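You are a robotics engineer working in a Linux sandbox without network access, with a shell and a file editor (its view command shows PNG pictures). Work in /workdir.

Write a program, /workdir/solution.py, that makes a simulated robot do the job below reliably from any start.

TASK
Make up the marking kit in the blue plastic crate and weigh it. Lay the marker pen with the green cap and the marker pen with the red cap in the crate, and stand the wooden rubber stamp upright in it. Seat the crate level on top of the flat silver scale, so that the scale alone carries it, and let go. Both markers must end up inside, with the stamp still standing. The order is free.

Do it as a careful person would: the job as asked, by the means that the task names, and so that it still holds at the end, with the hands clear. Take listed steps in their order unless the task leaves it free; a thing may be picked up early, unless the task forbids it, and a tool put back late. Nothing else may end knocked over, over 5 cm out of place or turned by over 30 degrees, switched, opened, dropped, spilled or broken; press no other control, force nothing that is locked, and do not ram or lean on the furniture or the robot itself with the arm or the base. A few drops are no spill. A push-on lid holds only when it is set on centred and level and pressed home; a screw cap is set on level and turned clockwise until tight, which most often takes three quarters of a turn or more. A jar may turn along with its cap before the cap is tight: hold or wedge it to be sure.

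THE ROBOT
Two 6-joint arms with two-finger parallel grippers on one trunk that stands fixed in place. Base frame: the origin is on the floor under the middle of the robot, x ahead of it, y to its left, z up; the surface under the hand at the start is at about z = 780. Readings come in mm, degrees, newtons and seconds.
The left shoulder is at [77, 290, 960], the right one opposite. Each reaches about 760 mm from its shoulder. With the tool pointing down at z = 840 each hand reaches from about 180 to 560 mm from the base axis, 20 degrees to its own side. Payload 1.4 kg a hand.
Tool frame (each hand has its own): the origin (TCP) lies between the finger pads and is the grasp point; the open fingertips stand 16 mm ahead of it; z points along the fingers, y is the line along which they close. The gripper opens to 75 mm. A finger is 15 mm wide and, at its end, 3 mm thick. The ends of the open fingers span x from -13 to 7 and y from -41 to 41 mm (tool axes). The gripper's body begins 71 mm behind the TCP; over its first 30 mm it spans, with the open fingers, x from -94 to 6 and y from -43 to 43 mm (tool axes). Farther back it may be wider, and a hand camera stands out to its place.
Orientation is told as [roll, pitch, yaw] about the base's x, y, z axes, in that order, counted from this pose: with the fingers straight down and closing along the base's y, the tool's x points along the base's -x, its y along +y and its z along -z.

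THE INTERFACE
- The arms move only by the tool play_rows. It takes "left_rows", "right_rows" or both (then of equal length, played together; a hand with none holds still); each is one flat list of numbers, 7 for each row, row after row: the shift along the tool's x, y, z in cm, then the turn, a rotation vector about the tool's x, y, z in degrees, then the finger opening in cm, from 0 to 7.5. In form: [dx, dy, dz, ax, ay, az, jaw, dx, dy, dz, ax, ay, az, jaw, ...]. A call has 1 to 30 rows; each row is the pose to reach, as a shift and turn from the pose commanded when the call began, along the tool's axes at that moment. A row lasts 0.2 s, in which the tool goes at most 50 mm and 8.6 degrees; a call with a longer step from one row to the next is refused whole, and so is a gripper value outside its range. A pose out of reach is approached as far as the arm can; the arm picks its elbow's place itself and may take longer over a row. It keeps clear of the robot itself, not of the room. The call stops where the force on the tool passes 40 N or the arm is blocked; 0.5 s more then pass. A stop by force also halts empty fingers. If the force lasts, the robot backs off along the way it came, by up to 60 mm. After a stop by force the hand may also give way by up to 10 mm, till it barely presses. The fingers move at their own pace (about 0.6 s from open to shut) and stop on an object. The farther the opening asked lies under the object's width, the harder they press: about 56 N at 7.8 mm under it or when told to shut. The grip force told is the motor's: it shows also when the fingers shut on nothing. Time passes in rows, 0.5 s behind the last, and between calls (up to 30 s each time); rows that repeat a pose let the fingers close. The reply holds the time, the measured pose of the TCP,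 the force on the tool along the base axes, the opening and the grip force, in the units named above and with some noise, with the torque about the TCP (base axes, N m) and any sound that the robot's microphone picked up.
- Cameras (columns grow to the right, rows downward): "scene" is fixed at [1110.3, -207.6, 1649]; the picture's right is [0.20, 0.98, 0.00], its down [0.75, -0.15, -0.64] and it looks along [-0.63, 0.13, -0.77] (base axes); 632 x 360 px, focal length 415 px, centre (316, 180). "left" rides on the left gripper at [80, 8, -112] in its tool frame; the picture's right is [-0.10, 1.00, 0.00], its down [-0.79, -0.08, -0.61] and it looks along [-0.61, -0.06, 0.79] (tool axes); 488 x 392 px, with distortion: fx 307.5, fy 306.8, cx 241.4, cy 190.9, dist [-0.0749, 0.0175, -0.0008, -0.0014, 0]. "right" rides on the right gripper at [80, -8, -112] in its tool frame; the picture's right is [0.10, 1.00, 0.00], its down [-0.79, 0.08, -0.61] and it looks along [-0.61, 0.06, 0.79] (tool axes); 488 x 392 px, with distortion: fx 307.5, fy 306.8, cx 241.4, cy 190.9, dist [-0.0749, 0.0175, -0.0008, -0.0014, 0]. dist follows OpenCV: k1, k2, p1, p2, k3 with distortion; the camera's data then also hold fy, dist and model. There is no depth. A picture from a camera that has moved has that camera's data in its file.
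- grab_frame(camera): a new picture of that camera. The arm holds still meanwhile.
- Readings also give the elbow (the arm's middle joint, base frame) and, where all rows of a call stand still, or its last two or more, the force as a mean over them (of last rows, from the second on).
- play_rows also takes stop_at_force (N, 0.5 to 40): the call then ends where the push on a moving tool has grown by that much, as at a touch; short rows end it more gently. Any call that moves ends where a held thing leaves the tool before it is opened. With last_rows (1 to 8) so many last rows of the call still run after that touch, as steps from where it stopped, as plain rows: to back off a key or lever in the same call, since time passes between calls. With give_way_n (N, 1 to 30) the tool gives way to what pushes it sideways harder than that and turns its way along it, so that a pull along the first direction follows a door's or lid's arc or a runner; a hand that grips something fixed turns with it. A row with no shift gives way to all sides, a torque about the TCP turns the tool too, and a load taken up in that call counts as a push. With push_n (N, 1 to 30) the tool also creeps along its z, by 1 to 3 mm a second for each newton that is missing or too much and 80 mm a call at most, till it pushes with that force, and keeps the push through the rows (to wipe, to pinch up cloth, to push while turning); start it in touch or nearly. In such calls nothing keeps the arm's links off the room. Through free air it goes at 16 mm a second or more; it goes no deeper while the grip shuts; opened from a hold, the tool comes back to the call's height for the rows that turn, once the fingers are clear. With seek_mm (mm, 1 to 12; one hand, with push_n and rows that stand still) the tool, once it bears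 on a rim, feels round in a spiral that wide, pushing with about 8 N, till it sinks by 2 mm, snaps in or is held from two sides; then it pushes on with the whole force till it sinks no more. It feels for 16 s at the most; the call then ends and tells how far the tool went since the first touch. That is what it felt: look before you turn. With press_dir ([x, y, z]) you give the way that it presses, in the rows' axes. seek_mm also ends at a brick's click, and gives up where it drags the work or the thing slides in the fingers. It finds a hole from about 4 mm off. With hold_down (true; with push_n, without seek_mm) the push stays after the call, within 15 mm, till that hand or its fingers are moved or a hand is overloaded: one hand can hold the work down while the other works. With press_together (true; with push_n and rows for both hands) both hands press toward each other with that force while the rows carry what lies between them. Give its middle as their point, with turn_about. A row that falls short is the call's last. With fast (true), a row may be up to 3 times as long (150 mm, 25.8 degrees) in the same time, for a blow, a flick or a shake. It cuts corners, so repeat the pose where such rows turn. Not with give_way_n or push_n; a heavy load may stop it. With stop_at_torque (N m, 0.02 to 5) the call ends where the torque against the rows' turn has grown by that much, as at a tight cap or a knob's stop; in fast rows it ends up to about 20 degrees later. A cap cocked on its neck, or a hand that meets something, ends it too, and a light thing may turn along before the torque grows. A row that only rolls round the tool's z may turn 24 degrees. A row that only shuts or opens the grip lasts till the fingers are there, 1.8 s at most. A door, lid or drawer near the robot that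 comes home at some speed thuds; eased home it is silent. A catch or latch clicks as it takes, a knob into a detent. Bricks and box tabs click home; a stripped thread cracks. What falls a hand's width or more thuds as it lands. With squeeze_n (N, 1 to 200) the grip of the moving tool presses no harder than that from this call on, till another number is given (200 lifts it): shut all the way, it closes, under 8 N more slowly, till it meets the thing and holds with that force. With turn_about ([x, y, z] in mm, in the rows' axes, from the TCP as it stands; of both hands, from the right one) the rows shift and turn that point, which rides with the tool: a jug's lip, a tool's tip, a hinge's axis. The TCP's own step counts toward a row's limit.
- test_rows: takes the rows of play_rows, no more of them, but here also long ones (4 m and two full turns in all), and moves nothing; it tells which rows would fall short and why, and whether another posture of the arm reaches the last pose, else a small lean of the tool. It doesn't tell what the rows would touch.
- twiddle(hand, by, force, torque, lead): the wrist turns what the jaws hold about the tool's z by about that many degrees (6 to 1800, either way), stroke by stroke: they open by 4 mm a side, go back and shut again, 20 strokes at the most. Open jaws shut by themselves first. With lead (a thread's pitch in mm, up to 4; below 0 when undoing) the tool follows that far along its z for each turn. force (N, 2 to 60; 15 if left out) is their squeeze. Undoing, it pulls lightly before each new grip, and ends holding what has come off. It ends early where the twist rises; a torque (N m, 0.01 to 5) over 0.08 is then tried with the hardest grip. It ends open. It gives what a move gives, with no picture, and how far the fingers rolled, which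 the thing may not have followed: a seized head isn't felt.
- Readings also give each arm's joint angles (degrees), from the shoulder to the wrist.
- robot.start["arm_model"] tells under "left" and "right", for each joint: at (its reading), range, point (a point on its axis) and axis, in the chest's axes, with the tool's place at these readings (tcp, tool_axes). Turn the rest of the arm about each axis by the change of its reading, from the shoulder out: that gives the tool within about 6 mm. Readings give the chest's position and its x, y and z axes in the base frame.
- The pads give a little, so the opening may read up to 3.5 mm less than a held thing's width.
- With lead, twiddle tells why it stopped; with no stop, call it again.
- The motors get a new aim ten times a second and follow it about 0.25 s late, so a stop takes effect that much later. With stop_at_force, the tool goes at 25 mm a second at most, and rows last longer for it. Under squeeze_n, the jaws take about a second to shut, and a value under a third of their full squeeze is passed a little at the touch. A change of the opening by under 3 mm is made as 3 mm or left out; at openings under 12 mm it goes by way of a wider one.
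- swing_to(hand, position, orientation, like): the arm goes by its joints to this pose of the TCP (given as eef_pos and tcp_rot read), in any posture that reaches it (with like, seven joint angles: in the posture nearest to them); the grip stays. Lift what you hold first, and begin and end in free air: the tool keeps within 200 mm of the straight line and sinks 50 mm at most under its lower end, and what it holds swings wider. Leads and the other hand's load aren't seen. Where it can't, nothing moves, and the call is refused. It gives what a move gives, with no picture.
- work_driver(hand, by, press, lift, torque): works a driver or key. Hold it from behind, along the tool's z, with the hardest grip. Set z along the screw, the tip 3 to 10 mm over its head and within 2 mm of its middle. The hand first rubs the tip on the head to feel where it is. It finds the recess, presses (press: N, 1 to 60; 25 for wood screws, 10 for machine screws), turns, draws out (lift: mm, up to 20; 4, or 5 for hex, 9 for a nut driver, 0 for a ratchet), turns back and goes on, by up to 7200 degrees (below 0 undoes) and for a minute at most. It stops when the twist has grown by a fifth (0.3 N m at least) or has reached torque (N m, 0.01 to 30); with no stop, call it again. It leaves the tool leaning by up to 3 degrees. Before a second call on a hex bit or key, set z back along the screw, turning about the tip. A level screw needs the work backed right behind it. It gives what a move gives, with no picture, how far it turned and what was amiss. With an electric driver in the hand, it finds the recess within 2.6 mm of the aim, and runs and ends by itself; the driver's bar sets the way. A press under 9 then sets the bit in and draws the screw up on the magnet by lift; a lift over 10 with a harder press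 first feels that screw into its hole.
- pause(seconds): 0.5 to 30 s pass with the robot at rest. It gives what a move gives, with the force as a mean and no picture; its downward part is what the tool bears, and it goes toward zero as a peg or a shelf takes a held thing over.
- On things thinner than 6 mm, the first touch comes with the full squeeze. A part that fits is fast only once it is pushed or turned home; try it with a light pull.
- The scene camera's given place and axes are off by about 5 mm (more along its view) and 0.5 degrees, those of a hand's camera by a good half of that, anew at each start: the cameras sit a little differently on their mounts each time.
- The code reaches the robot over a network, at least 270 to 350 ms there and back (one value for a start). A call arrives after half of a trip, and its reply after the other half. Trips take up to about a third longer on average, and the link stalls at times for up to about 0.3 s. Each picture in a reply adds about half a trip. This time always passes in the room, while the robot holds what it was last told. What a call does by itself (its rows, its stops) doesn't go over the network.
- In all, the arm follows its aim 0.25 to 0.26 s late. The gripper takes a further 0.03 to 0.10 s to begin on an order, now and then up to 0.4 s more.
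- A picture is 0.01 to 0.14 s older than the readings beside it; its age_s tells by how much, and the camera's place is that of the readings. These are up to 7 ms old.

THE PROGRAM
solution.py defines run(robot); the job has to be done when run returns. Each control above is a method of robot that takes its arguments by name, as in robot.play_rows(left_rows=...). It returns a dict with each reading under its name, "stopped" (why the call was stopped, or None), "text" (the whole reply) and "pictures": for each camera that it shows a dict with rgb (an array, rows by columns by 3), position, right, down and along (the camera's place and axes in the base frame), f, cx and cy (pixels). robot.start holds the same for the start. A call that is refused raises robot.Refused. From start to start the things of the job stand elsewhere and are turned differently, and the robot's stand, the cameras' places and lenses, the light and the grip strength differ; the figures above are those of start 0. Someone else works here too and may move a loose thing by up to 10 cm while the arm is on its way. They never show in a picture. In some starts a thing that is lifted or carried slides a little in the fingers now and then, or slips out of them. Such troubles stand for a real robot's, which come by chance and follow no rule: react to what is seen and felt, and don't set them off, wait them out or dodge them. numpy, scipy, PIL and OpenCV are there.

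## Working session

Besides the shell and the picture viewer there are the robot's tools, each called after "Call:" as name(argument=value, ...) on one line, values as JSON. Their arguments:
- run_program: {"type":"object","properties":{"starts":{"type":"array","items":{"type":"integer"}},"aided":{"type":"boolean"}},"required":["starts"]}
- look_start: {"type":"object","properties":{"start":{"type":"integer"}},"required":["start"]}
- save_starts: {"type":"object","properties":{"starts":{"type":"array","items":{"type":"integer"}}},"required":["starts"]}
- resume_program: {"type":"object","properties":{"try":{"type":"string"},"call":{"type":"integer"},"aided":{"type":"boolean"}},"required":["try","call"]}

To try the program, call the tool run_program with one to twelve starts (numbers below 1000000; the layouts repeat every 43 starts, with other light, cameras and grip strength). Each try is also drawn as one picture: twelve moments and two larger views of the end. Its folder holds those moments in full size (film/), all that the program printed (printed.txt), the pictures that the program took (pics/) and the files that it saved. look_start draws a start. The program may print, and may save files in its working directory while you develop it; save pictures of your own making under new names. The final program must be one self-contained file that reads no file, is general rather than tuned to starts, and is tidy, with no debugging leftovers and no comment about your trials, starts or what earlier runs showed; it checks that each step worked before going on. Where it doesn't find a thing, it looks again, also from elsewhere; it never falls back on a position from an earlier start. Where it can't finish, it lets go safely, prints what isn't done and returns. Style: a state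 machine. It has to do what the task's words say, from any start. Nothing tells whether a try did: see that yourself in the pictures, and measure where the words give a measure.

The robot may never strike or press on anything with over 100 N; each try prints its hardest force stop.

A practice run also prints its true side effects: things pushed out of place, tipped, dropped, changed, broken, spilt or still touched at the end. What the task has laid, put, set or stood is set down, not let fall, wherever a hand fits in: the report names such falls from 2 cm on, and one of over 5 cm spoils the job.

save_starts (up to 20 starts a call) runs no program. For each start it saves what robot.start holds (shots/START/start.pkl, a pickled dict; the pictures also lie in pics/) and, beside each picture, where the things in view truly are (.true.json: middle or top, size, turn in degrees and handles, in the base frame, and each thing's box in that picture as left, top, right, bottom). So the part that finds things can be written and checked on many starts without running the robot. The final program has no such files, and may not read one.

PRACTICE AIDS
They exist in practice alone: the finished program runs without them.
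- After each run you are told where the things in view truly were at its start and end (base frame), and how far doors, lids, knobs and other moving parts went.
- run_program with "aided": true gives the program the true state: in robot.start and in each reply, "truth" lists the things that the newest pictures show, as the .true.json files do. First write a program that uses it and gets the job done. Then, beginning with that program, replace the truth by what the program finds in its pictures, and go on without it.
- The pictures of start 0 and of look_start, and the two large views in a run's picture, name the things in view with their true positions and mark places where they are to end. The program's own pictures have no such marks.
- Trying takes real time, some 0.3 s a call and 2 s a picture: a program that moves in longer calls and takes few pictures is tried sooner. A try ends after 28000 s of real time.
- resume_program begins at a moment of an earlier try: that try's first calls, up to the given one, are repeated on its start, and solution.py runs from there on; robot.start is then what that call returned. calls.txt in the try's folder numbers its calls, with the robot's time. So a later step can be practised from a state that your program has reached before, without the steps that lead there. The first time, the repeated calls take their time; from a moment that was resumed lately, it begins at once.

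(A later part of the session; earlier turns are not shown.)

Call:
run_program(starts=[1001,2002,3003,4004,5005,6006])

```text
start 1001: the program ran to its end; ended at 583 s after 240 calls; force stops 0; side effects: none; picture: runs/037_start1001/film.png
truly, at the start (base frame, mm): marker pen middle [405.0, -338.0, 789.0], turned -173.0 degrees; route crate top [697.0, 50.0, 792.0], turned 1.0 degrees; marker pen middle [717.0, 279.0, 789.0], turned -11.0 degrees; rubber stamp middle [461.0, 352.0, 819.0], turned 126.0 degrees; plastic crate middle [697.0, 50.0, 865.0], turned 1.0 degrees; kitchen scale middle [666.0, -293.0, 789.0], turned 82.0 degrees
truly, at the end (base frame, mm): marker pen middle [405.0, -338.0, 789.0], turned -173.0 degrees; route crate top [652.0, -276.0, 810.0], turned 0.0 degrees; marker pen middle [556.0, -293.0, 820.0], turned -119.0 degrees; rubber stamp middle [660.0, -219.0, 849.0], turned -178.0 degrees; plastic crate middle [652.0, -276.0, 883.0], turned 0.0 degrees; kitchen scale middle [666.0, -293.0, 789.0], turned 82.0 degrees
truly, parts that move: kitchen scale tare button slides from 0 (shut) to 2 (open) mm: -0 at the start, -0 to 2 on the way, 2 at the end; printer lid turns from 0 (shut) to 105 (open) degrees: -0 at the start, -0 to -0 on the way, -0 at the end; right charging contact slides from 0 (shut) to 2 (open) mm: -0 at the start, -0 to -0 on the way, -0 at the end; print key slides from 0 (shut) to 3 (open) mm: -0 at the start, -0 to -0 on the way, -0 at the end
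Setback in search: the green marker is not to be found
Setback in search: the green marker is not to be found
Setback in search: the green marker is not to be found
Setback in search: the green marker is not to be found
Not done: the green marker is not in the crate as it should be

start 2002: the program ran to its end; ended at 308 s after 153 calls; force stops 0; side effects: none; picture: runs/037_start2002/film.png
truly, at the start (base frame, mm): marker pen middle [282.0, -292.0, 789.0], turned -88.0 degrees; route crate top [467.0, 38.0, 792.0], turned 177.0 degrees; marker pen middle [571.0, 301.0, 789.0], turned -95.0 degrees; rubber stamp middle [285.0, 317.0, 819.0], turned -157.0 degrees; plastic crate middle [467.0, 38.0, 865.0], turned 177.0 degrees; kitchen scale middle [505.0, -285.0, 789.0], turned -87.0 degrees; kitchen scale tare button middle [418.0, -357.0, 799.0], slid to -0.0 (shut 0.0, open 2.0)
truly, at the end (base frame, mm): marker pen middle [511.0, -156.0, 818.0], turned -147.0 degrees; route crate top [507.0, -249.0, 810.0], turned -178.0 degrees; marker pen middle [470.0, -126.0, 820.0], turned -178.0 degrees; rubber stamp middle [405.0, -302.0, 849.0], turned -135.0 degrees; plastic crate middle [507.0, -249.0, 883.0], turned -178.0 degrees; kitchen scale middle [503.0, -290.0, 789.0], turned -85.0 degrees
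truly, parts that move: kitchen scale tare button slides from 0 (shut) to 2 (open) mm: -0 at the start, -0 to -0 on the way, -0 at the end
Done: the packed crate is seated on the scale.

start 3003: the program ran to its end; ended at 301 s after 129 calls; force stops 0; side effects: none; picture: runs/037_start3003/film.png
truly, at the start (base frame, mm): marker pen middle [336.0, -295.0, 789.0], turned 77.0 degrees; route crate top [510.0, 58.0, 792.0], turned 0.0 degrees; marker pen middle [553.0, 237.0, 789.0], turned -178.0 degrees; rubber stamp middle [354.0, 390.0, 819.0], turned -91.0 degrees; plastic crate middle [510.0, 58.0, 865.0], turned 0.0 degrees; kitchen scale middle [522.0, -229.0, 789.0], turned -81.0 degrees; kitchen scale tare button middle [443.0, -310.0, 799.0], slid to -0.0 (shut 0.0, open 2.0)
truly, at the end (base frame, mm): marker pen middle [539.0, -144.0, 818.0], turned -32.0 degrees; route crate top [522.0, -218.0, 810.0], turned 0.0 degrees; marker pen middle [474.0, -92.0, 818.0], turned -180.0 degrees; rubber stamp middle [590.0, -112.0, 849.0], turned 153.0 degrees; plastic crate middle [522.0, -217.0, 883.0], turned 0.0 degrees; kitchen scale middle [522.0, -229.0, 789.0], turned -81.0 degrees
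truly, parts that move: kitchen scale tare button slides from 0 (shut) to 2 (open) mm: -0 at the start, -0 to 2 on the way, 2 at the end; print key slides from 0 (shut) to 3 (open) mm: -0 at the start, -0 to -0 on the way, -0 at the end; printer lid turns from 0 (shut) to 105 (open) degrees: -0 at the start, -0 to -0 on the way, -0 at the end
Done: the packed crate is seated on the scale.

start 4004: the program ran to its end; ended at 297 s after 144 calls; force stops 0; side effects: none; picture: runs/037_start4004/film.png
truly, at the start (base frame, mm): marker pen middle [473.0, -465.0, 789.0], turned 89.0 degrees; route crate top [693.0, -20.0, 792.0], turned -2.0 degrees; marker pen middle [698.0, 199.0, 789.0], turned -14.0 degrees; rubber stamp middle [543.0, 239.0, 819.0], turned -138.0 degrees; plastic crate middle [693.0, -20.0, 865.0], turned -2.0 degrees; kitchen scale middle [639.0, -380.0, 789.0], turned 88.0 degrees
truly, at the end (base frame, mm): marker pen middle [616.0, -372.0, 818.0], turned -47.0 degrees; route crate top [630.0, -340.0, 810.0], turned 1.0 degrees; marker pen middle [586.0, -408.0, 819.0], turned -60.0 degrees; rubber stamp middle [634.0, -280.0, 849.0], turned 178.0 degrees; plastic crate middle [630.0, -340.0, 883.0], turned 1.0 degrees; kitchen scale middle [639.0, -380.0, 789.0], turned 88.0 degrees
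truly, parts that move: kitchen scale tare button slides from 0 (shut) to 2 (open) mm: -0 at the start, -0 to -0 on the way, -0 at the end; print key slides from 0 (shut) to 3 (open) mm: -0 at the start, -0 to -0 on the way, -0 at the end
Done: the packed crate is seated on the scale.

start 5005: the program ran to its end; ended at 305 s after 143 calls; force stops 0; side effects: none; picture: runs/037_start5005/film.png
truly, at the start (base frame, mm): marker pen middle [325.0, -293.0, 789.0], turned 142.0 degrees; route crate top [460.0, 90.0, 792.0], turned 0.0 degrees; marker pen middle [500.0, 320.0, 789.0], turned 0.0 degrees; rubber stamp middle [369.0, 307.0, 819.0], turned -52.0 degrees; plastic crate middle [460.0, 90.0, 865.0], turned 0.0 degrees; kitchen scale middle [515.0, -217.0, 789.0], turned -176.0 degrees; kitchen scale tare button middle [441.0, -132.0, 799.0], slid to -0.0 (shut 0.0, open 2.0); wrapped parcel middle [615.0, -440.0, 812.0], turned -89.0 degrees
truly, at the end (base frame, mm): marker pen middle [548.0, -130.0, 818.0], turned -36.0 degrees; route crate top [525.0, -182.0, 810.0], turned 0.0 degrees; marker pen middle [477.0, -57.0, 819.0], turned -2.0 degrees; rubber stamp middle [589.0, -104.0, 849.0], turned -32.0 degrees; plastic crate middle [525.0, -182.0, 883.0], turned 0.0 degrees; kitchen scale middle [515.0, -217.0, 789.0], turned -176.0 degrees
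truly, parts that move: kitchen scale tare button slides from 0 (shut) to 2 (open) mm: -0 at the start, -0 to -0 on the way, -0 at the end; print key slides from 0 (shut) to 3 (open) mm: -0 at the start, -0 to -0 on the way, -0 at the end; printer lid turns from 0 (shut) to 105 (open) degrees: -0 at the start, -0 to -0 on the way, -0 at the end
Setback in pick: the left arm was stopped: stopped in row 6 (left hand): the held thing left the tool; the commanded pose is now the measured one
Done: the packed crate is seated on the scale.

start 6006: the program ran to its end; ended at 481 s after 211 calls; force stops 0; side effects: none; picture: runs/037_start6006/film.png
truly, at the start (base frame, mm): marker pen middle [333.0, -212.0, 789.0], turned 102.0 degrees; route crate top [951.0, 298.0, 793.0], turned 132.0 degrees; marker pen middle [550.0, 375.0, 789.0], turned 0.0 degrees; rubber stamp middle [401.0, 460.0, 819.0], turned 12.0 degrees; plastic crate middle [952.0, 298.0, 866.0], turned 132.0 degrees; kitchen scale middle [510.0, -125.0, 789.0], turned 90.0 degrees; kitchen scale tare button middle [600.0, -57.0, 799.0], slid to -0.0 (shut 0.0, open 2.0)
truly, at the end (base frame, mm): marker pen middle [538.0, -18.0, 818.0], turned -27.0 degrees; route crate top [508.0, -96.0, 810.0], turned -178.0 degrees; marker pen middle [406.0, -141.0, 819.0], turned -73.0 degrees; rubber stamp middle [566.0, 25.0, 849.0], turned 2.0 degrees; plastic crate middle [508.0, -96.0, 883.0], turned -178.0 degrees; kitchen scale middle [510.0, -125.0, 789.0], turned 90.0 degrees
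truly, parts that move: kitchen scale tare button slides from 0 (shut) to 2 (open) mm: -0 at the start, -0 to -0 on the way, -0 at the end; print key slides from 0 (shut) to 3 (open) mm: -0 at the start, -0 to -0 on the way, -0 at the end; printer lid turns from 0 (shut) to 105 (open) degrees: -0 at the start, -0 to -0 on the way, -0 at the end
Setback in pick: the fingers did not get the green marker (0 mm)
Done: the packed crate is seated on the scale.
```

```bash
cd /workdir; python3 - <<'P'
import glob,cv2,numpy as np
t=[]
for d in sorted(glob.glob('runs/036_*'))+sorted(glob.glob('runs/037_*')):
    fs=sorted(glob.glob(d+'/pics/*scene*.png'));im=cv2.resize(cv2.imread(fs[-1]),(420,240));cv2.putText(im,d.split('start')[1],(4,16),0,.55,(0,255,255),1);t.append(im)
while len(t)%3:t.append(0*t[0])
cv2.imwrite('dev/v.png',np.vstack([np.hstack(t[i:i+3]) for i in range(0,len(t),3)]))
P
```

```text
(no output)
```

View /workdir/dev/v.png

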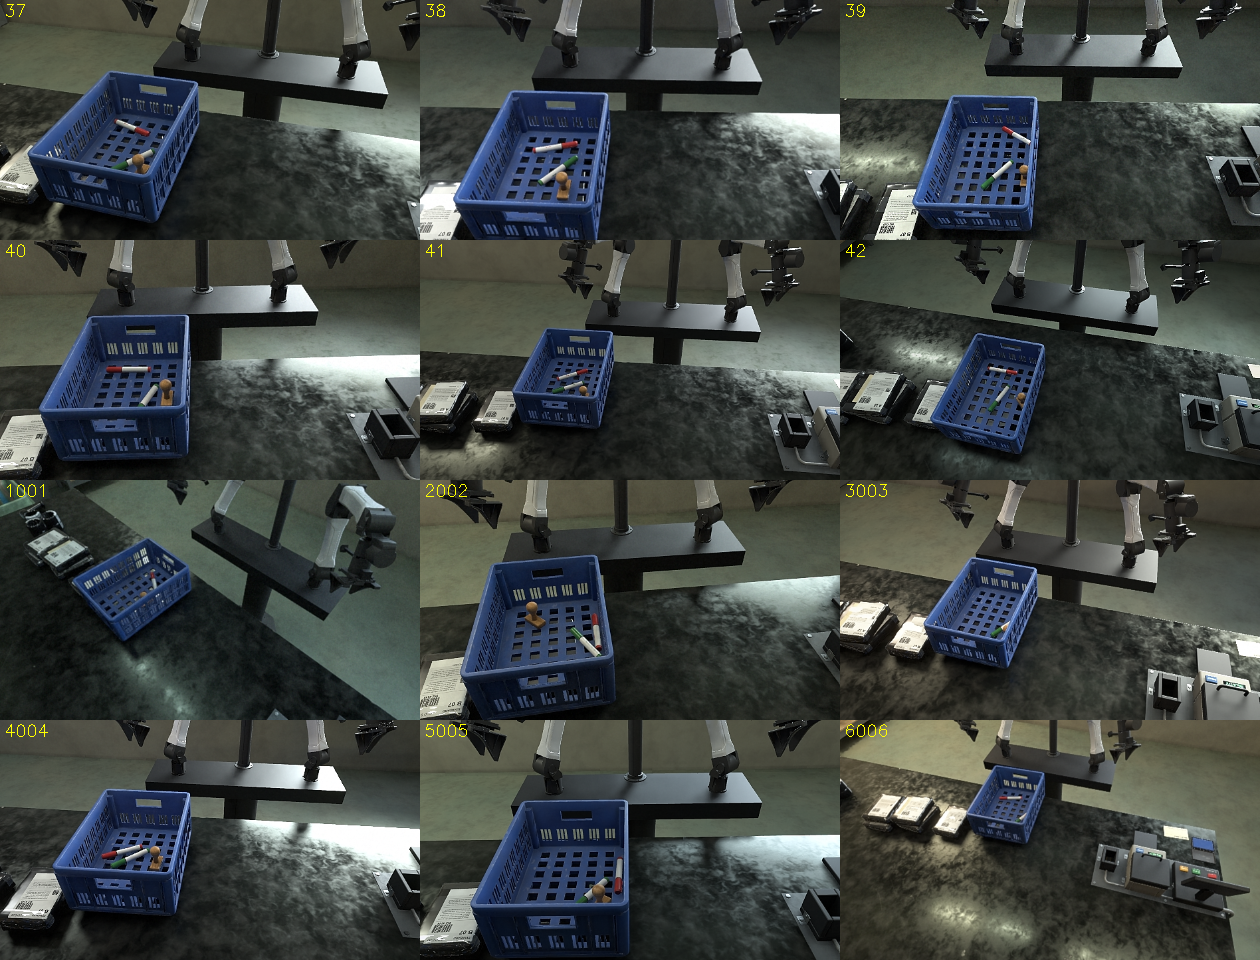

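```bash
cd /workdir; ls runs/037_start1001 runs/037_start1001/pics; cat runs/037_start1001/printed.txt | head -40; wc -l src/*
```

```text
runs/037_start1001:
calls.txt
film
film.png
pics
printed.txt
solution.py

runs/037_start1001/pics:
000_left.json
000_left.png
000_right.json
000_right.png
000_scene.json
000_scene.png
001_scene.json
001_scene.png
007_scene.json
007_scene.png
010_right.json
010_right.png
012_right.json
012_right.png
016_right.json
016_right.png
022_left.json
022_left.png
028_right.json
028_right.png
033_left.json
033_left.png
036_left.json
036_left.png
040_left.json
040_left.png
043_left.json
043_left.png
049_scene.json
049_scene.png
052_right.json
052_right.png
054_right.json
054_right.png
058_right.json
058_right.png
060_right.json
060_right.png
066_left.json
066_left.png
069_left.json
069_left.png
071_left.json
071_left.png
075_left.json
075_left.png
081_right.json
081_right.png
089_scene.json
089_scene.png
091_right.json
091_right.png
094_right.json
094_right.png
097_right.json
097_right.png
102_left.json
102_left.png
107_right.json
107_right.png
112_left.json
112_left.png
114_left.json
114_left.png
118_left.json
118_left.png
120_left.json
120_left.png
126_scene.json
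126_scene.png
128_right.json
128_right.png
130_right.json
130_right.png
134_right.json
134_right.png
139_left.json
139_left.png
143_right.json
143_right.png
148_left.json
148_left.png
150_left.json
150_left.png
153_left.json
153_left.png
156_left.json
156_left.png
161_scene.json
161_scene.png
164_scene.json
164_scene.png
169_scene.json
169_scene.png
171_scene.json
171_scene.png
173_scene.json
173_scene.png
175_scene.json
175_scene.png
181_scene.json
181_scene.png
184_left.json
184_left.png
187_left.json
187_left.png
189_left.json
189_left.png
199_scene.json
199_scene.png
206_left.json
206_left.png
210_scene.json
210_scene.png
213_left.json
213_left.png
215_left.json
215_left.png
224_scene.json
224_scene.png
231_left.json
231_left.png
234_scene.json
234_scene.png
237_scene.json
237_scene.png
242_scene.json
242_scene.png
244_scene.json
244_scene.png
246_scene.json
246_scene.png
248_scene.json
248_scene.png
250_scene.json
250_scene.png
252_scene.json
252_scene.png
254_scene.json
254_scene.png
256_scene.json
256_scene.png
258_scene.json
258_scene.png
260_scene.json
260_scene.png
262_scene.json
262_scene.png
268_scene.json
268_scene.png
270_right.json
270_right.png
273_scene.json
273_scene.png
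Setback in search: the green marker is not to be found
Setback in search: the green marker is not to be found
Setback in search: the green marker is not to be found
Setback in search: the green marker is not to be found
Not done: the green marker is not in the crate as it should be
  133 src/a_head.py
  369 src/b_vision.py
  228 src/c_motion.py
  412 src/d_plan.py
  604 src/e_job.py
 1746 total
```

```bash
cd /workdir; cat src/a_head.py src/b_vision.py
```

```text
"""Make up the marking kit in the blue crate and seat the crate on the scale.

A state machine (Job) surveys the bench, decides on one step, does it and surveys again. It draws the crate within
easy reach, sets the markers and the stamp into it one by one under the hand cameras, tips the crate up by its right
wall, draws it onto the scale, and looks at the kit once more. After a setback it lets go and takes a new survey.

Lengths are in mm and angles in radians, in the robot's base frame, unless a name says otherwise.
"""
import copy
from dataclasses import dataclass, field

import cv2
import numpy as np
from scipy import ndimage, optimize
from scipy.spatial.transform import Rotation

TABLE = 780.0
UP = np.array([0.0, 0.0, 1.0])
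CRATE_HALF = np.array([200.0, 150.0])
CRATE_HEIGHT, CRATE_FLOOR, CRATE_WALL = 170.0, 12.0, 12.0
SCALE_HALF, SCALE_HEIGHT = np.array([120.0, 105.0]), 18.0
PARCEL_HALF, PARCEL_HEIGHT = np.array([112.0, 60.0]), 64.0
LABEL_HALF = np.array([75.0, 50.0])
PEN_HALF, PEN_RADIUS = 67.5, 9.0
KNOB_HEIGHT, KNOB_RADIUS = 61.0, 17.0
rad = np.radians
HORIZON_DIP, LEAST_DIP = rad(9), rad(12)


# ---------------------------------------------------------------- geometry

def turn(axis, angle):
    """Rotation matrix (or a stack of them) about the axis 'x', 'y' or 'z'."""
    angle = np.asarray(angle, float)
    k = 'xyz'.index(axis)
    i, j = (k + 1) % 3, (k + 2) % 3
    matrix = np.zeros(angle.shape + (3, 3))
    matrix[..., k, k] = 1
    matrix[..., i, i] = matrix[..., j, j] = np.cos(angle)
    matrix[..., j, i], matrix[..., i, j] = np.sin(angle), -np.sin(angle)
    return matrix


def wrap(angle, period=2 * np.pi):
    return (angle + period / 2) % period - period / 2


def unit(vector):
    return vector / np.linalg.norm(vector, axis=-1, keepdims=True)


def excess(value, size):
    """A cost that is nothing up to zero, and grows with the square of what lies above."""
    return (np.maximum(value, 0) / size) ** 2


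def grid(*axes):
    """All combinations of the given values, one in each row."""
    return np.stack(np.meshgrid(*axes, indexing='ij'), -1).reshape(-1, len(axes)).astype(float)


@dataclass
class Pose:
    p: np.ndarray
    R: np.ndarray = field(default_factory=lambda: np.eye(3))

    @staticmethod
    def flat(x, y, z, yaw=0.0):
        return Pose(np.array([x, y, z], float), turn('z', yaw))

    @property
    def yaw(self):
        return float(np.arctan2(self.R[1, 0], self.R[0, 0]))

    def to_base(self, points):
        return np.asarray(points, float) @ self.R.T + self.p

    def to_local(self, points):
        return (np.asarray(points, float) - self.p) @ self.R

    def inverse(self):
        return Pose(-self.p @ self.R, self.R.T)

    def shifted(self, shift):
        return Pose(self.p + shift, self.R)

    def __matmul__(self, other):
        return Pose(self.to_base(other.p), self.R @ other.R)

    def angle_to(self, other):
        return float(Rotation.from_matrix(self.R.T @ other.R).magnitude())

    def line_to(self, other, step, step_angle=rad(6)):
        """Poses on the straight way to another pose, this one left out."""
        spin = Rotation.from_matrix(self.R.T @ other.R).as_rotvec()
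        count = int(max(np.linalg.norm(other.p - self.p) / step, np.linalg.norm(spin) / step_angle)) + 1
        return [Pose(self.p + share * (other.p - self.p), self.R @ Rotation.from_rotvec(share * spin).as_matrix())
                for share in np.arange(1, count + 1) / count]


@dataclass
class Box:
    pose: Pose
    half: np.ndarray

    @staticmethod
    def standing(foot, half, height):
        return Box(foot @ Pose(UP * height / 2), np.array([half[0], half[1], height / 2]))

    def distance(self, points):
        """Signed distance of points from the box."""
        beyond = np.abs(self.pose.to_local(points)) - self.half
        return np.linalg.norm(np.maximum(beyond, 0), axis=-1) + np.minimum(beyond.max(-1), 0)


def outline(half, corner, spacing):
    """Points round a rounded rectangle, and the outward normal at each."""
    points, normals = [], []
    for quarter in range(4):
        along, across = (half[1], half[0]) if quarter % 2 == 0 else half
        spin = turn('z', quarter * np.pi / 2)[:2, :2]
        for offset in np.linspace(corner - along, along - corner, int(2 * (along - corner) / spacing) + 1):
            points.append(spin @ [across, offset])
            normals.append(spin @ [1.0, 0.0])
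        diagonal = np.sqrt([0.5, 0.5])
        points.append(spin @ ([across - corner, along - corner] + corner * diagonal))
        normals.append(spin @ diagonal)
    return np.array(points), np.array(normals)


def at_height(points, z):
    return np.concatenate([points, np.full(points.shape[:-1] + (1,), float(z))], -1)


# ---------------------------------------------------------------- seeing

def ramp(value, low, high):
    return np.clip((value - low) / (high - low), 0, 1)


class View:
    """One picture, with its camera and a map (0 to 1) for each colour of interest.

    Lines of sight that hardly dip may pass over the bench, to shelves and cartons with the crate's and stamp's colours.
    """

    def __init__(self, picture):
        axes = np.array([picture['right'], picture['down'], picture['along']], float).T
        self.pose = Pose(np.array(picture['position'], float), axes)
        self.focal = np.array([picture['f'], picture.get('fy', picture['f'])], float)
        self.centre = np.array([picture['cx'], picture['cy']], float)
        self.dist = np.array(picture.get('dist', np.zeros(5)), float)
        rgb = cv2.GaussianBlur(np.asarray(picture['rgb'], np.float32), (0, 0), 0.6)
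        level = np.log(rgb + 12)
        chroma = level - level[..., 1:2]
        bluish = chroma[..., 2] - chroma[..., 0] > 0.25
        greyish = (np.abs(chroma).max(-1) < 0.35) & ~bluish & (rgb.max(-1) < 245) & (rgb.max(-1) > 20)
        if greyish.any():
            level -= np.median(chroma[greyish], 0)
        r, g, b = np.moveaxis(level, -1, 0)
        hue = (r - g) / np.maximum(r - b, 0.05)
        self.light, self.peak, self.warmth = level.min(-1), level.max(-1), r - b
        rays = (np.dstack(np.indices(r.shape)[::-1]) - self.centre) / self.focal
        self.on_bench = unit(at_height(rays, 1)) @ axes[2] < -np.sin(HORIZON_DIP)
        self.colour = {
            'blue': ramp(np.minimum(b - g, 0.6 * (b - r)), 0.1, 0.3) * self.on_bench,
            'green': ramp(g - np.maximum(r, b), 0.12, 0.34),
            'red': ramp(r - g, 0.25, 0.6) * ramp(hue, 0.62, 0.8),
            'wood': ramp(r - b, 0.2, 0.5) * ramp(hue, 0.8, 0.62) * ramp(hue, 0.1, 0.25) * self.on_bench,
        }
        self.hidden = np.zeros(r.shape, np.uint8)

    def project(self, points):
        local = self.pose.to_local(points)
        depth = np.maximum(local[..., 2], 1.0)
        x, y = np.clip(local[..., 0] / depth, -2, 2), np.clip(local[..., 1] / depth, -2, 2)
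        k1, k2, p1, p2, k3 = self.dist
        r2 = x * x + y * y
        gain = 1 + r2 * (k1 + r2 * (k2 + r2 * k3))
        bent = [x * gain + 2 * p1 * x * y + p2 * (r2 + 2 * x * x), y * gain + p1 * (r2 + 2 * y * y) + 2 * p2 * x * y]
        return np.stack(bent, -1) * self.focal + self.centre

    def on_plane(self, pixel, z):
        """The point at height z that a pixel shows, and the size of that pixel there."""
        flat = ((np.asarray(pixel, float) - self.centre) / self.focal).reshape(1, 1, 2)
        ray = self.pose.R @ np.append(cv2.undistortPoints(flat, np.eye(3), self.dist).ravel(), 1)
        depth = (z - self.pose.p[2]) / min(ray[2], -1e-3)
        return self.pose.p + depth * ray, depth / self.focal[0]

    def sample(self, image, pixels, outside=0.0):
        return ndimage.map_coordinates(image, [pixels[..., 1], pixels[..., 0]], order=1, cval=outside)

    def draw(self, parts):
        """The silhouette of convex parts, each given by its corner points."""
        mask = np.zeros(self.light.shape, np.uint8)
        for part in parts:
            hull = cv2.convexHull(np.round(self.project(part) * 16).astype(np.int32))
            cv2.fillConvexPoly(mask, hull, 1, shift=4)
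        return mask

    def hide(self, centres, radii):
        """Mark what lies behind these balls as unseen."""
        depths = self.pose.to_local(centres)[:, 2]
        for pixel, radius, depth in zip(self.project(centres), radii, depths):
            if depth > 1.5 * radius:
                cv2.circle(self.hidden, tuple(int(v) for v in pixel), int(radius * self.focal[0] / depth) + 3, 1, -1)

    def screened(self, walls, place):
        """This picture, with those of the crate's walls that stand before a place marked as unseen."""
        corners = grid([-1, 1], [-1, 1], [-1, 1])
        between = [wall.pose.to_base(corners * (wall.half + 8)) for wall in walls
                   if wall.pose.to_local([self.pose.p, place])[:, wall.half.argmin()].prod() < 0]
        view = copy.copy(self)
        blue = cv2.dilate((self.colour['blue'] > 0.3).astype(np.uint8), np.ones((3, 3)))
        view.hidden = self.hidden | (self.draw(between) & blue)
        return view

    def blobs(self, colour, least, most):
        """The middles of a colour's patches in the work area, with an area between two bounds; largest first."""
        mask = cv2.morphologyEx((self.colour[colour] > 0.5).astype(np.uint8), cv2.MORPH_CLOSE, np.ones((5, 5)))
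        _, _, stats, middles = cv2.connectedComponentsWithStats(mask)
        found = []
        for pixels, middle in zip(stats[1:, cv2.CC_STAT_AREA], middles[1:]):
            place, size = self.on_plane(middle, TABLE + 30)
            steep = unit(self.pose.p - place)[2] > np.sin(LEAST_DIP)
            if pixels >= 4 and least < pixels * size ** 2 < most and steep and in_work_area(place):
                found.append((pixels * size ** 2, middle))
        return [middle for _, middle in sorted(found, key=lambda blob: -blob[0])]


def in_work_area(place):
    return 170 < place[0] < 1050 and abs(place[1]) < 640


def narrow_down(score, best, spans, rounds=5, count=5):
    """Climb a score, which takes a stack of guesses, on ever finer grids."""
    steps = grid(*[np.linspace(-1, 1, count)] * len(best))
    spans, value = np.array(spans, float), 0.0
    for _ in range(rounds):
        guesses = best + steps * spans
        values = score(guesses)
        best, value, spans = guesses[values.argmax()], float(values.max()), spans * 0.5
    return best, value


def spread(guesses, points, z):
    """Model points set at each guess of (x, y, yaw)."""
    return points @ np.swapaxes(turn('z', guesses[:, 2]), 1, 2) + at_height(guesses[:, None, :2], z)


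def simplex(cost, first, steps, effort=300):
    first = np.array(first, float)
    corners = np.vstack([first, first + np.diag(steps)])
    options = dict(initial_simplex=corners, maxfev=effort, xatol=0.2, fatol=1e-4)
    result = optimize.minimize(cost, first, method='Nelder-Mead', options=options)
    return result.x, float(result.fun)


def overlap(view, mask, drawn):
    """Shared part of a mask and a model's silhouette over their union, with unseen pixels left out."""
    seen = (1 - view.hidden) & view.on_bench
    drawn = drawn & seen
    shared = cv2.countNonZero(drawn & mask)
    return shared / max(cv2.countNonZero(drawn | (mask & seen)), 1)


SCALE_TOP = at_height(outline(SCALE_HALF, 16, 8)[0], SCALE_HEIGHT)
CRATE_HULL = np.vstack([at_height(outline(CRATE_HALF - inset, 14, 400)[0], z) for inset, z in ((3, 2), (0, 168))])


def crate_patch(view):
    """The largest blue patch of the work area and those near it, which an arm may have cut off; holes are filled in."""
    mask = cv2.morphologyEx((view.colour['blue'] > 0.6).astype(np.uint8), cv2.MORPH_CLOSE, np.ones((3, 3)))
    mask = cv2.morphologyEx(ndimage.binary_fill_holes(mask).astype(np.uint8), cv2.MORPH_OPEN, np.ones((7, 7)))
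    _, labels, stats, middles = cv2.connectedComponentsWithStats(mask)
    places, sizes = zip(*(view.on_plane(middle, TABLE + CRATE_HEIGHT / 2) for middle in middles))
    for label in np.argsort(-stats[1:, cv2.CC_STAT_AREA]) + 1:
        if in_work_area(places[label]) and stats[label, cv2.CC_STAT_AREA] * sizes[label] ** 2 > 20000:
            near = np.linalg.norm(np.array(places) - places[label], axis=1) < 330
            return mask & near[labels], places[label]
    return None, None


def crate_pose(stand, scale=None):
    """The middle of the underside for a stand (x, y, yaw, lean); a lean raises the right side.

    The crate is as low as the table and the scale let it be.
    """
    x, y, yaw, lean = stand
    pose = Pose(np.array([x, y, 0.0]), turn('z', yaw) @ turn('x', -lean))
    height = TABLE + abs(np.sin(lean)) * (CRATE_HALF[1] - 5)
    if scale is not None:
        below = pose.to_local(scale.to_base(SCALE_TOP) - UP * (TABLE + SCALE_HEIGHT))
        covered = (np.abs(below[:, :2]) < CRATE_HALF - 15).all(-1)
        if covered.any():
            height = max(height, TABLE + SCALE_HEIGHT + below[covered, 2].max())
    return pose.shifted(UP * height)


def resting_lean(stand, scale):
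    """The lean that the crate takes by itself."""
    return min(rad(np.arange(0, 12, 0.5)), key=lambda lean: crate_pose([*stand[:3], lean], scale).p[2])


def fit_crate(view, scale, lean, guess=None):
    """The stand (x, y, yaw, lean) of a crate with a known lean, from its silhouette, or None."""
    mask, place = crate_patch(view)
    if mask is None:
        return None

    def stand(v):
        return np.array([v[0], v[1], wrap(rad(v[2]), np.pi), lean])

    def cost(v):
        return -overlap(view, mask, view.draw([crate_pose(stand(v), scale).to_base(CRATE_HULL)]))

    firsts = sorted(([*place[:2], yaw] for yaw in range(-90, 90, 15)), key=cost)[:2]
    if guess is not None:
        firsts[1] = [*guess[:2], np.degrees(guess[2])]
    best, _ = min((simplex(cost, first, [15, 15, 4]) for first in firsts), key=lambda fit: fit[1])
    best, value = simplex(cost, best, [5, 5, 1.5])
    return stand(best) if -value > 0.85 else None


def fit_plate(view, half, z, middle, reach, clear_of, bright=False):
    """The rounded rectangle at height z, near a middle and clear of a box, whose edges show best: (pose, score)."""
    cell = 3.0
    count = int((reach + np.linalg.norm(half) + 15) / cell)
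    steps = np.arange(-count, count + 1) * cell
    places = at_height(grid(steps, steps).reshape(len(steps), -1, 2) + middle[:2], z)
    pixels = view.project(places)
    blocked = cv2.dilate(np.maximum(view.hidden, view.colour['blue'] > 0.6).astype(np.uint8), np.ones((5, 5)))
    seen = cv2.erode((view.sample(blocked, pixels, 1) == 0).astype(np.float32), np.ones((5, 5)))
    grain = view.on_plane(view.project(at_height(middle[:2], z)), z)[1]
    light = view.sample(cv2.GaussianBlur(view.light, (0, 0), max(0.3, 0.4 * cell / grain)), pixels)
    light = cv2.GaussianBlur(light, (0, 0), 0.8)
    slope_x, slope_y = np.gradient(light)
    points, normals = outline(half, 16, cell)
    size = 2 * int(np.linalg.norm(half) / cell + 2) + 1
    inside = (np.abs(steps)[:, None] <= reach) & (np.abs(steps) <= reach) & (clear_of.distance(places) > 0.7 * half[1])

    def gather(image, offsets):
        kernel = np.zeros((size, size), np.float32)
        np.add.at(kernel, tuple(np.round(offsets / cell).astype(int).T + size // 2), 1 / len(offsets))
        return cv2.filter2D(image.astype(np.float32), -1, kernel, borderType=cv2.BORDER_CONSTANT)

    def firm(slope):
        return slope / (np.abs(slope) + 0.04)

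    face = grid(np.arange(14 - half[0], half[0] - 14, 6), np.arange(14 - half[1], half[1] - 14, 6))
    roughness = firm(np.hypot(slope_x, slope_y)) * seen
    best = (None, -1.0)
    for yaw in rad(np.arange(-90, 90, 2.5)):
        spin = turn('z', yaw)[:2, :2]
        total = 0
        for axis in (0, 1):
            across, along = spin[:, axis], spin[:, 1 - axis]
            edge = firm(slope_x * across[0] + slope_y * across[1])
            clutter = np.abs(firm(slope_x * along[0] + slope_y * along[1]))
            for sign in (1, -1):
                side = points[normals[:, axis] * sign > 0.9] @ spin.T
                total = total + gather(((-sign * edge if bright else np.abs(edge)) - 0.7 * clutter) * seen, side) / 4
        score = total / (gather(seen, points @ spin.T) + 0.25) * 1.25
        if not bright:
            score = score - 0.4 * gather(roughness, face @ spin.T) / (gather(seen, face @ spin.T) + 0.01)
        row, column = np.unravel_index(np.where(inside, score, -1).argmax(), score.shape)
        if score[row, column] > best[1]:
            best = (Pose.flat(middle[0] + steps[row], middle[1] + steps[column], TABLE, yaw), float(score[row, column]))
    return best


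PEN_CAP = grid(np.linspace(22, 63, 6), [-5, 0, 5], [0])
PEN_TAIL = grid([-64], [-4, 0, 4], [0])
PEN_BARREL = grid(np.linspace(-54, 12, 7), [-4, 4], [0])
PEN_FLANKS = grid(np.linspace(-54, 12, 7), [-16, 16], [0])
PEN_AROUND = np.vstack([grid(np.linspace(22, 63, 5), [-15, 15], [0]), grid([-73, 73], [-4, 0, 4], [0]), PEN_BARREL])


def fit_pen(view, pixel, colour, floor):
    """The pen whose cap or tail shows at a pixel, lying at a floor's height: (pose with x toward the cap, score)."""
    z = floor + PEN_RADIUS
    tint = view.colour[colour]

    def score(guesses):
        def read(image, points, outside=0.0):
            return view.sample(image, view.project(spread(guesses, points, z)), outside)
        flanks = read(view.light, PEN_FLANKS, 9.0)
        contrast = ramp(read(view.light, PEN_BARREL) - flanks, 0, 0.9).mean(-1)
        return (read(tint, PEN_CAP).mean(-1) + 0.35 * read(tint, PEN_TAIL).mean(-1) + 0.65 * contrast
                - 1.2 * read(tint, PEN_AROUND).mean(-1)) / 2

    place = view.on_plane(pixel, z)[0]
    along, yaw = grid([-63, -52, -42, -32, -22, 64], rad(np.arange(0, 360, 5))).T
    guesses = np.stack([place[0] + along * np.cos(yaw), place[1] + along * np.sin(yaw), yaw], -1)
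    fits = [narrow_down(score, first, [8, 8, rad(7)]) for first in guesses[np.argsort(-score(guesses))[:3]]]
    (x, y, heading), value = max(fits, key=lambda fit: fit[1])
    return Pose.flat(x, y, z, heading), value


def ball(radius, z):
    lift, around = rad(grid(np.arange(-75, 90, 25), np.arange(0, 360, 24))).T
    return radius * np.stack([np.cos(lift) * np.cos(around), np.cos(lift) * np.sin(around), np.sin(lift)], -1) + z * UP


def ring(radius, z):
    around = rad(np.arange(0, 360, 24))
    return at_height(radius * np.stack([np.cos(around), np.sin(around)], -1), z)


PEN_PARTS = [np.vstack([ring(radius, first), ring(radius, last)])[:, ::-1]
             for first, last, radius in ((-PEN_HALF, -60.5, 8.0), (-60.5, 17.5, 8.0), (17.5, PEN_HALF, 8.8))]


def refit_pen(view, guess, colour):
    """A better pose for a pen seen from near by, from the silhouettes of its tail, barrel and cap.

    Its size in the picture helps to tell its distance, which the camera's height alone tells badly at a slant.
    """
    near = (view.draw([guess.to_base(part * [1, 2, 2]) for part in PEN_PARTS]) > view.hidden)
    tinted = near & (view.colour[colour] > 0.5)
    if tinted.sum() < 30:
        return guess
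    ground, white = np.exp(np.percentile(view.light[near], [30, 92]))
    tint = view.colour[colour] * (0.45 + 0.55 * ramp(view.peak - np.percentile(view.peak[tinted], 80), -0.9, -0.5))
    barrel = ramp(np.exp(view.light), 0.85 * ground + 0.15 * white, 0.45 * ground + 0.55 * white) * (1 - tint)
    fits = [((2 * shown - 1) * (1 - view.hidden) / near.sum()).astype(np.float32) for shown in (tint, barrel, tint)]
    ray = unit(guess.p - view.pose.p)

    def pose(v):
        return (guess @ Pose.flat(v[0], v[1], 0, rad(v[2]))).shifted(v[3] * ray)

    def cost(v):
        pen, covered = pose(v), np.zeros_like(view.hidden)
        total = 0.004 * (v[3] * ray[2] / 10) ** 2
        eye = np.clip(pen.to_local(view.pose.p)[0], -61, 18)
        for i in np.argsort(np.abs(eye - np.array([-61, np.clip(eye, -60, 17), 18]))):
            drawn = view.draw([pen.to_base(PEN_PARTS[i])]) & ~covered
            total -= cv2.mean(fits[i], drawn)[0] * cv2.countNonZero(drawn)
            covered |= drawn
        return total

    yaws = (0, 180) if abs(ray @ guess.R[:, 0]) > 0.6 else (0,)
    firsts = [min(grid(np.arange(-45, 46, 15), [0], [yaw], [-20, 0, 20]), key=cost) for yaw in yaws]
    fit, _ = min((simplex(cost, first, [10, 3, 4, 12], 120) for first in firsts), key=lambda fit: fit[1])
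    fit, _ = simplex(cost, fit, [5, 1.5, 2, 8])
    return pose(fit) if abs(fit[3] * ray[2]) < 35 else guess


STAMP_PARTS = [grid([-29.5, 29.5], [-15, 15], [2.5, 17]), np.vstack([ring(9.5, 17), ring(7.4, 32)]),
               np.vstack([ring(7.4, 32), ring(8, 41)]), np.vstack([ring(8, 41), ball(16.3, KNOB_HEIGHT - 1)])]
STAMP_RESTS = {
    'upright': Pose(np.zeros(3)),
    'on its face': Pose(np.array([-30.0, 0, 16]), turn('y', rad(90)) @ turn('z', rad(90))),
    'on its end': Pose(np.array([-30.0, 0, 31]), turn('y', rad(107))),
}


def stamp_patch(view, place, size):
    """The stamp's wood, sole, label and highlights near a place, without its dim mirror image in the bench."""
    near = (view.draw([place + ball(70, 0)]) > 0) & view.on_bench
    wood = near & (view.colour['wood'] > 0.5)
    if not wood.any():
        return wood.astype(np.uint8)
    light, warmth = view.light - np.median(view.light[wood]), view.warmth / np.median(view.warmth[wood])
    sole = near & (view.colour['wood'] + view.colour['red'] > 0.5) & (warmth < 1.3)
    warm = (warmth > 0.5) & np.where(wood, light > -0.7, sole & (light > -1.1))
    labels, _ = ndimage.label(warm)
    areas = np.bincount(labels.ravel(), (warm & wood).ravel())
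    mask = (areas[labels] > 0.15 * areas.max()).astype(np.uint8)
    if mask.any():
        hull = cv2.fillConvexPoly(np.zeros_like(mask), cv2.convexHull(cv2.findNonZero(mask)), 1)
        mask |= hull & (light > 0) & (view.colour['blue'] < 0.3)
    kernel = cv2.getStructuringElement(cv2.MORPH_ELLIPSE, (2 * int(4 / size) + 1,) * 2)
    return ndimage.binary_fill_holes(cv2.morphologyEx(mask, cv2.MORPH_CLOSE, kernel)).astype(np.uint8)


def stamp_silhouette(view, pose):
    return view.draw([pose.to_base(part) for part in STAMP_PARTS])


def fit_stamp(view, pixel, floor, rest):
    """The stamp at a pixel, resting in the given way at a floor's height: (pose of the middle of its sole, score).

    Its size in the picture helps to tell its distance, which the camera's height alone tells badly at a slant.
    """
    place, size = view.on_plane(pixel, floor + (35 if rest == 'upright' else 16))
    mask, ray = stamp_patch(view, place, size), unit(place - view.pose.p)

    def pose(v):
        return Pose.flat(place[0] + v[0], place[1] + v[1], floor, rad(v[2])).shifted(v[3] * ray) @ STAMP_RESTS[rest]

    def cost(v):
        return 0.02 * (v[3] * ray[2] / 10) ** 2 - overlap(view, mask, stamp_silhouette(view, pose(v)))

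    yaws = range(0, 180 if rest == 'upright' else 360, 30)
    firsts = sorted((min(grid([-12, 0, 12], [-12, 0, 12], [yaw], [0]), key=cost) for yaw in yaws), key=cost)[:4]
    fit, _ = min((simplex(cost, first, [6, 6, 15, 15], 60) for first in firsts), key=lambda fit: fit[1])
    fit, value = simplex(cost, fit, [3, 3, 8, 10])
    drawn = stamp_silhouette(view, pose(fit))
    in_sight = (drawn & ~view.hidden & view.on_bench).sum() / max(drawn.sum(), 1)
    cut_off = drawn[[0, -1]].any() or drawn[:, [0, -1]].any()
    return pose(fit).shifted(-fit[3] * ray[2] * UP), -value * ramp(in_sight, 0.1, 0.6) * (0.65 if cut_off else 1)
```

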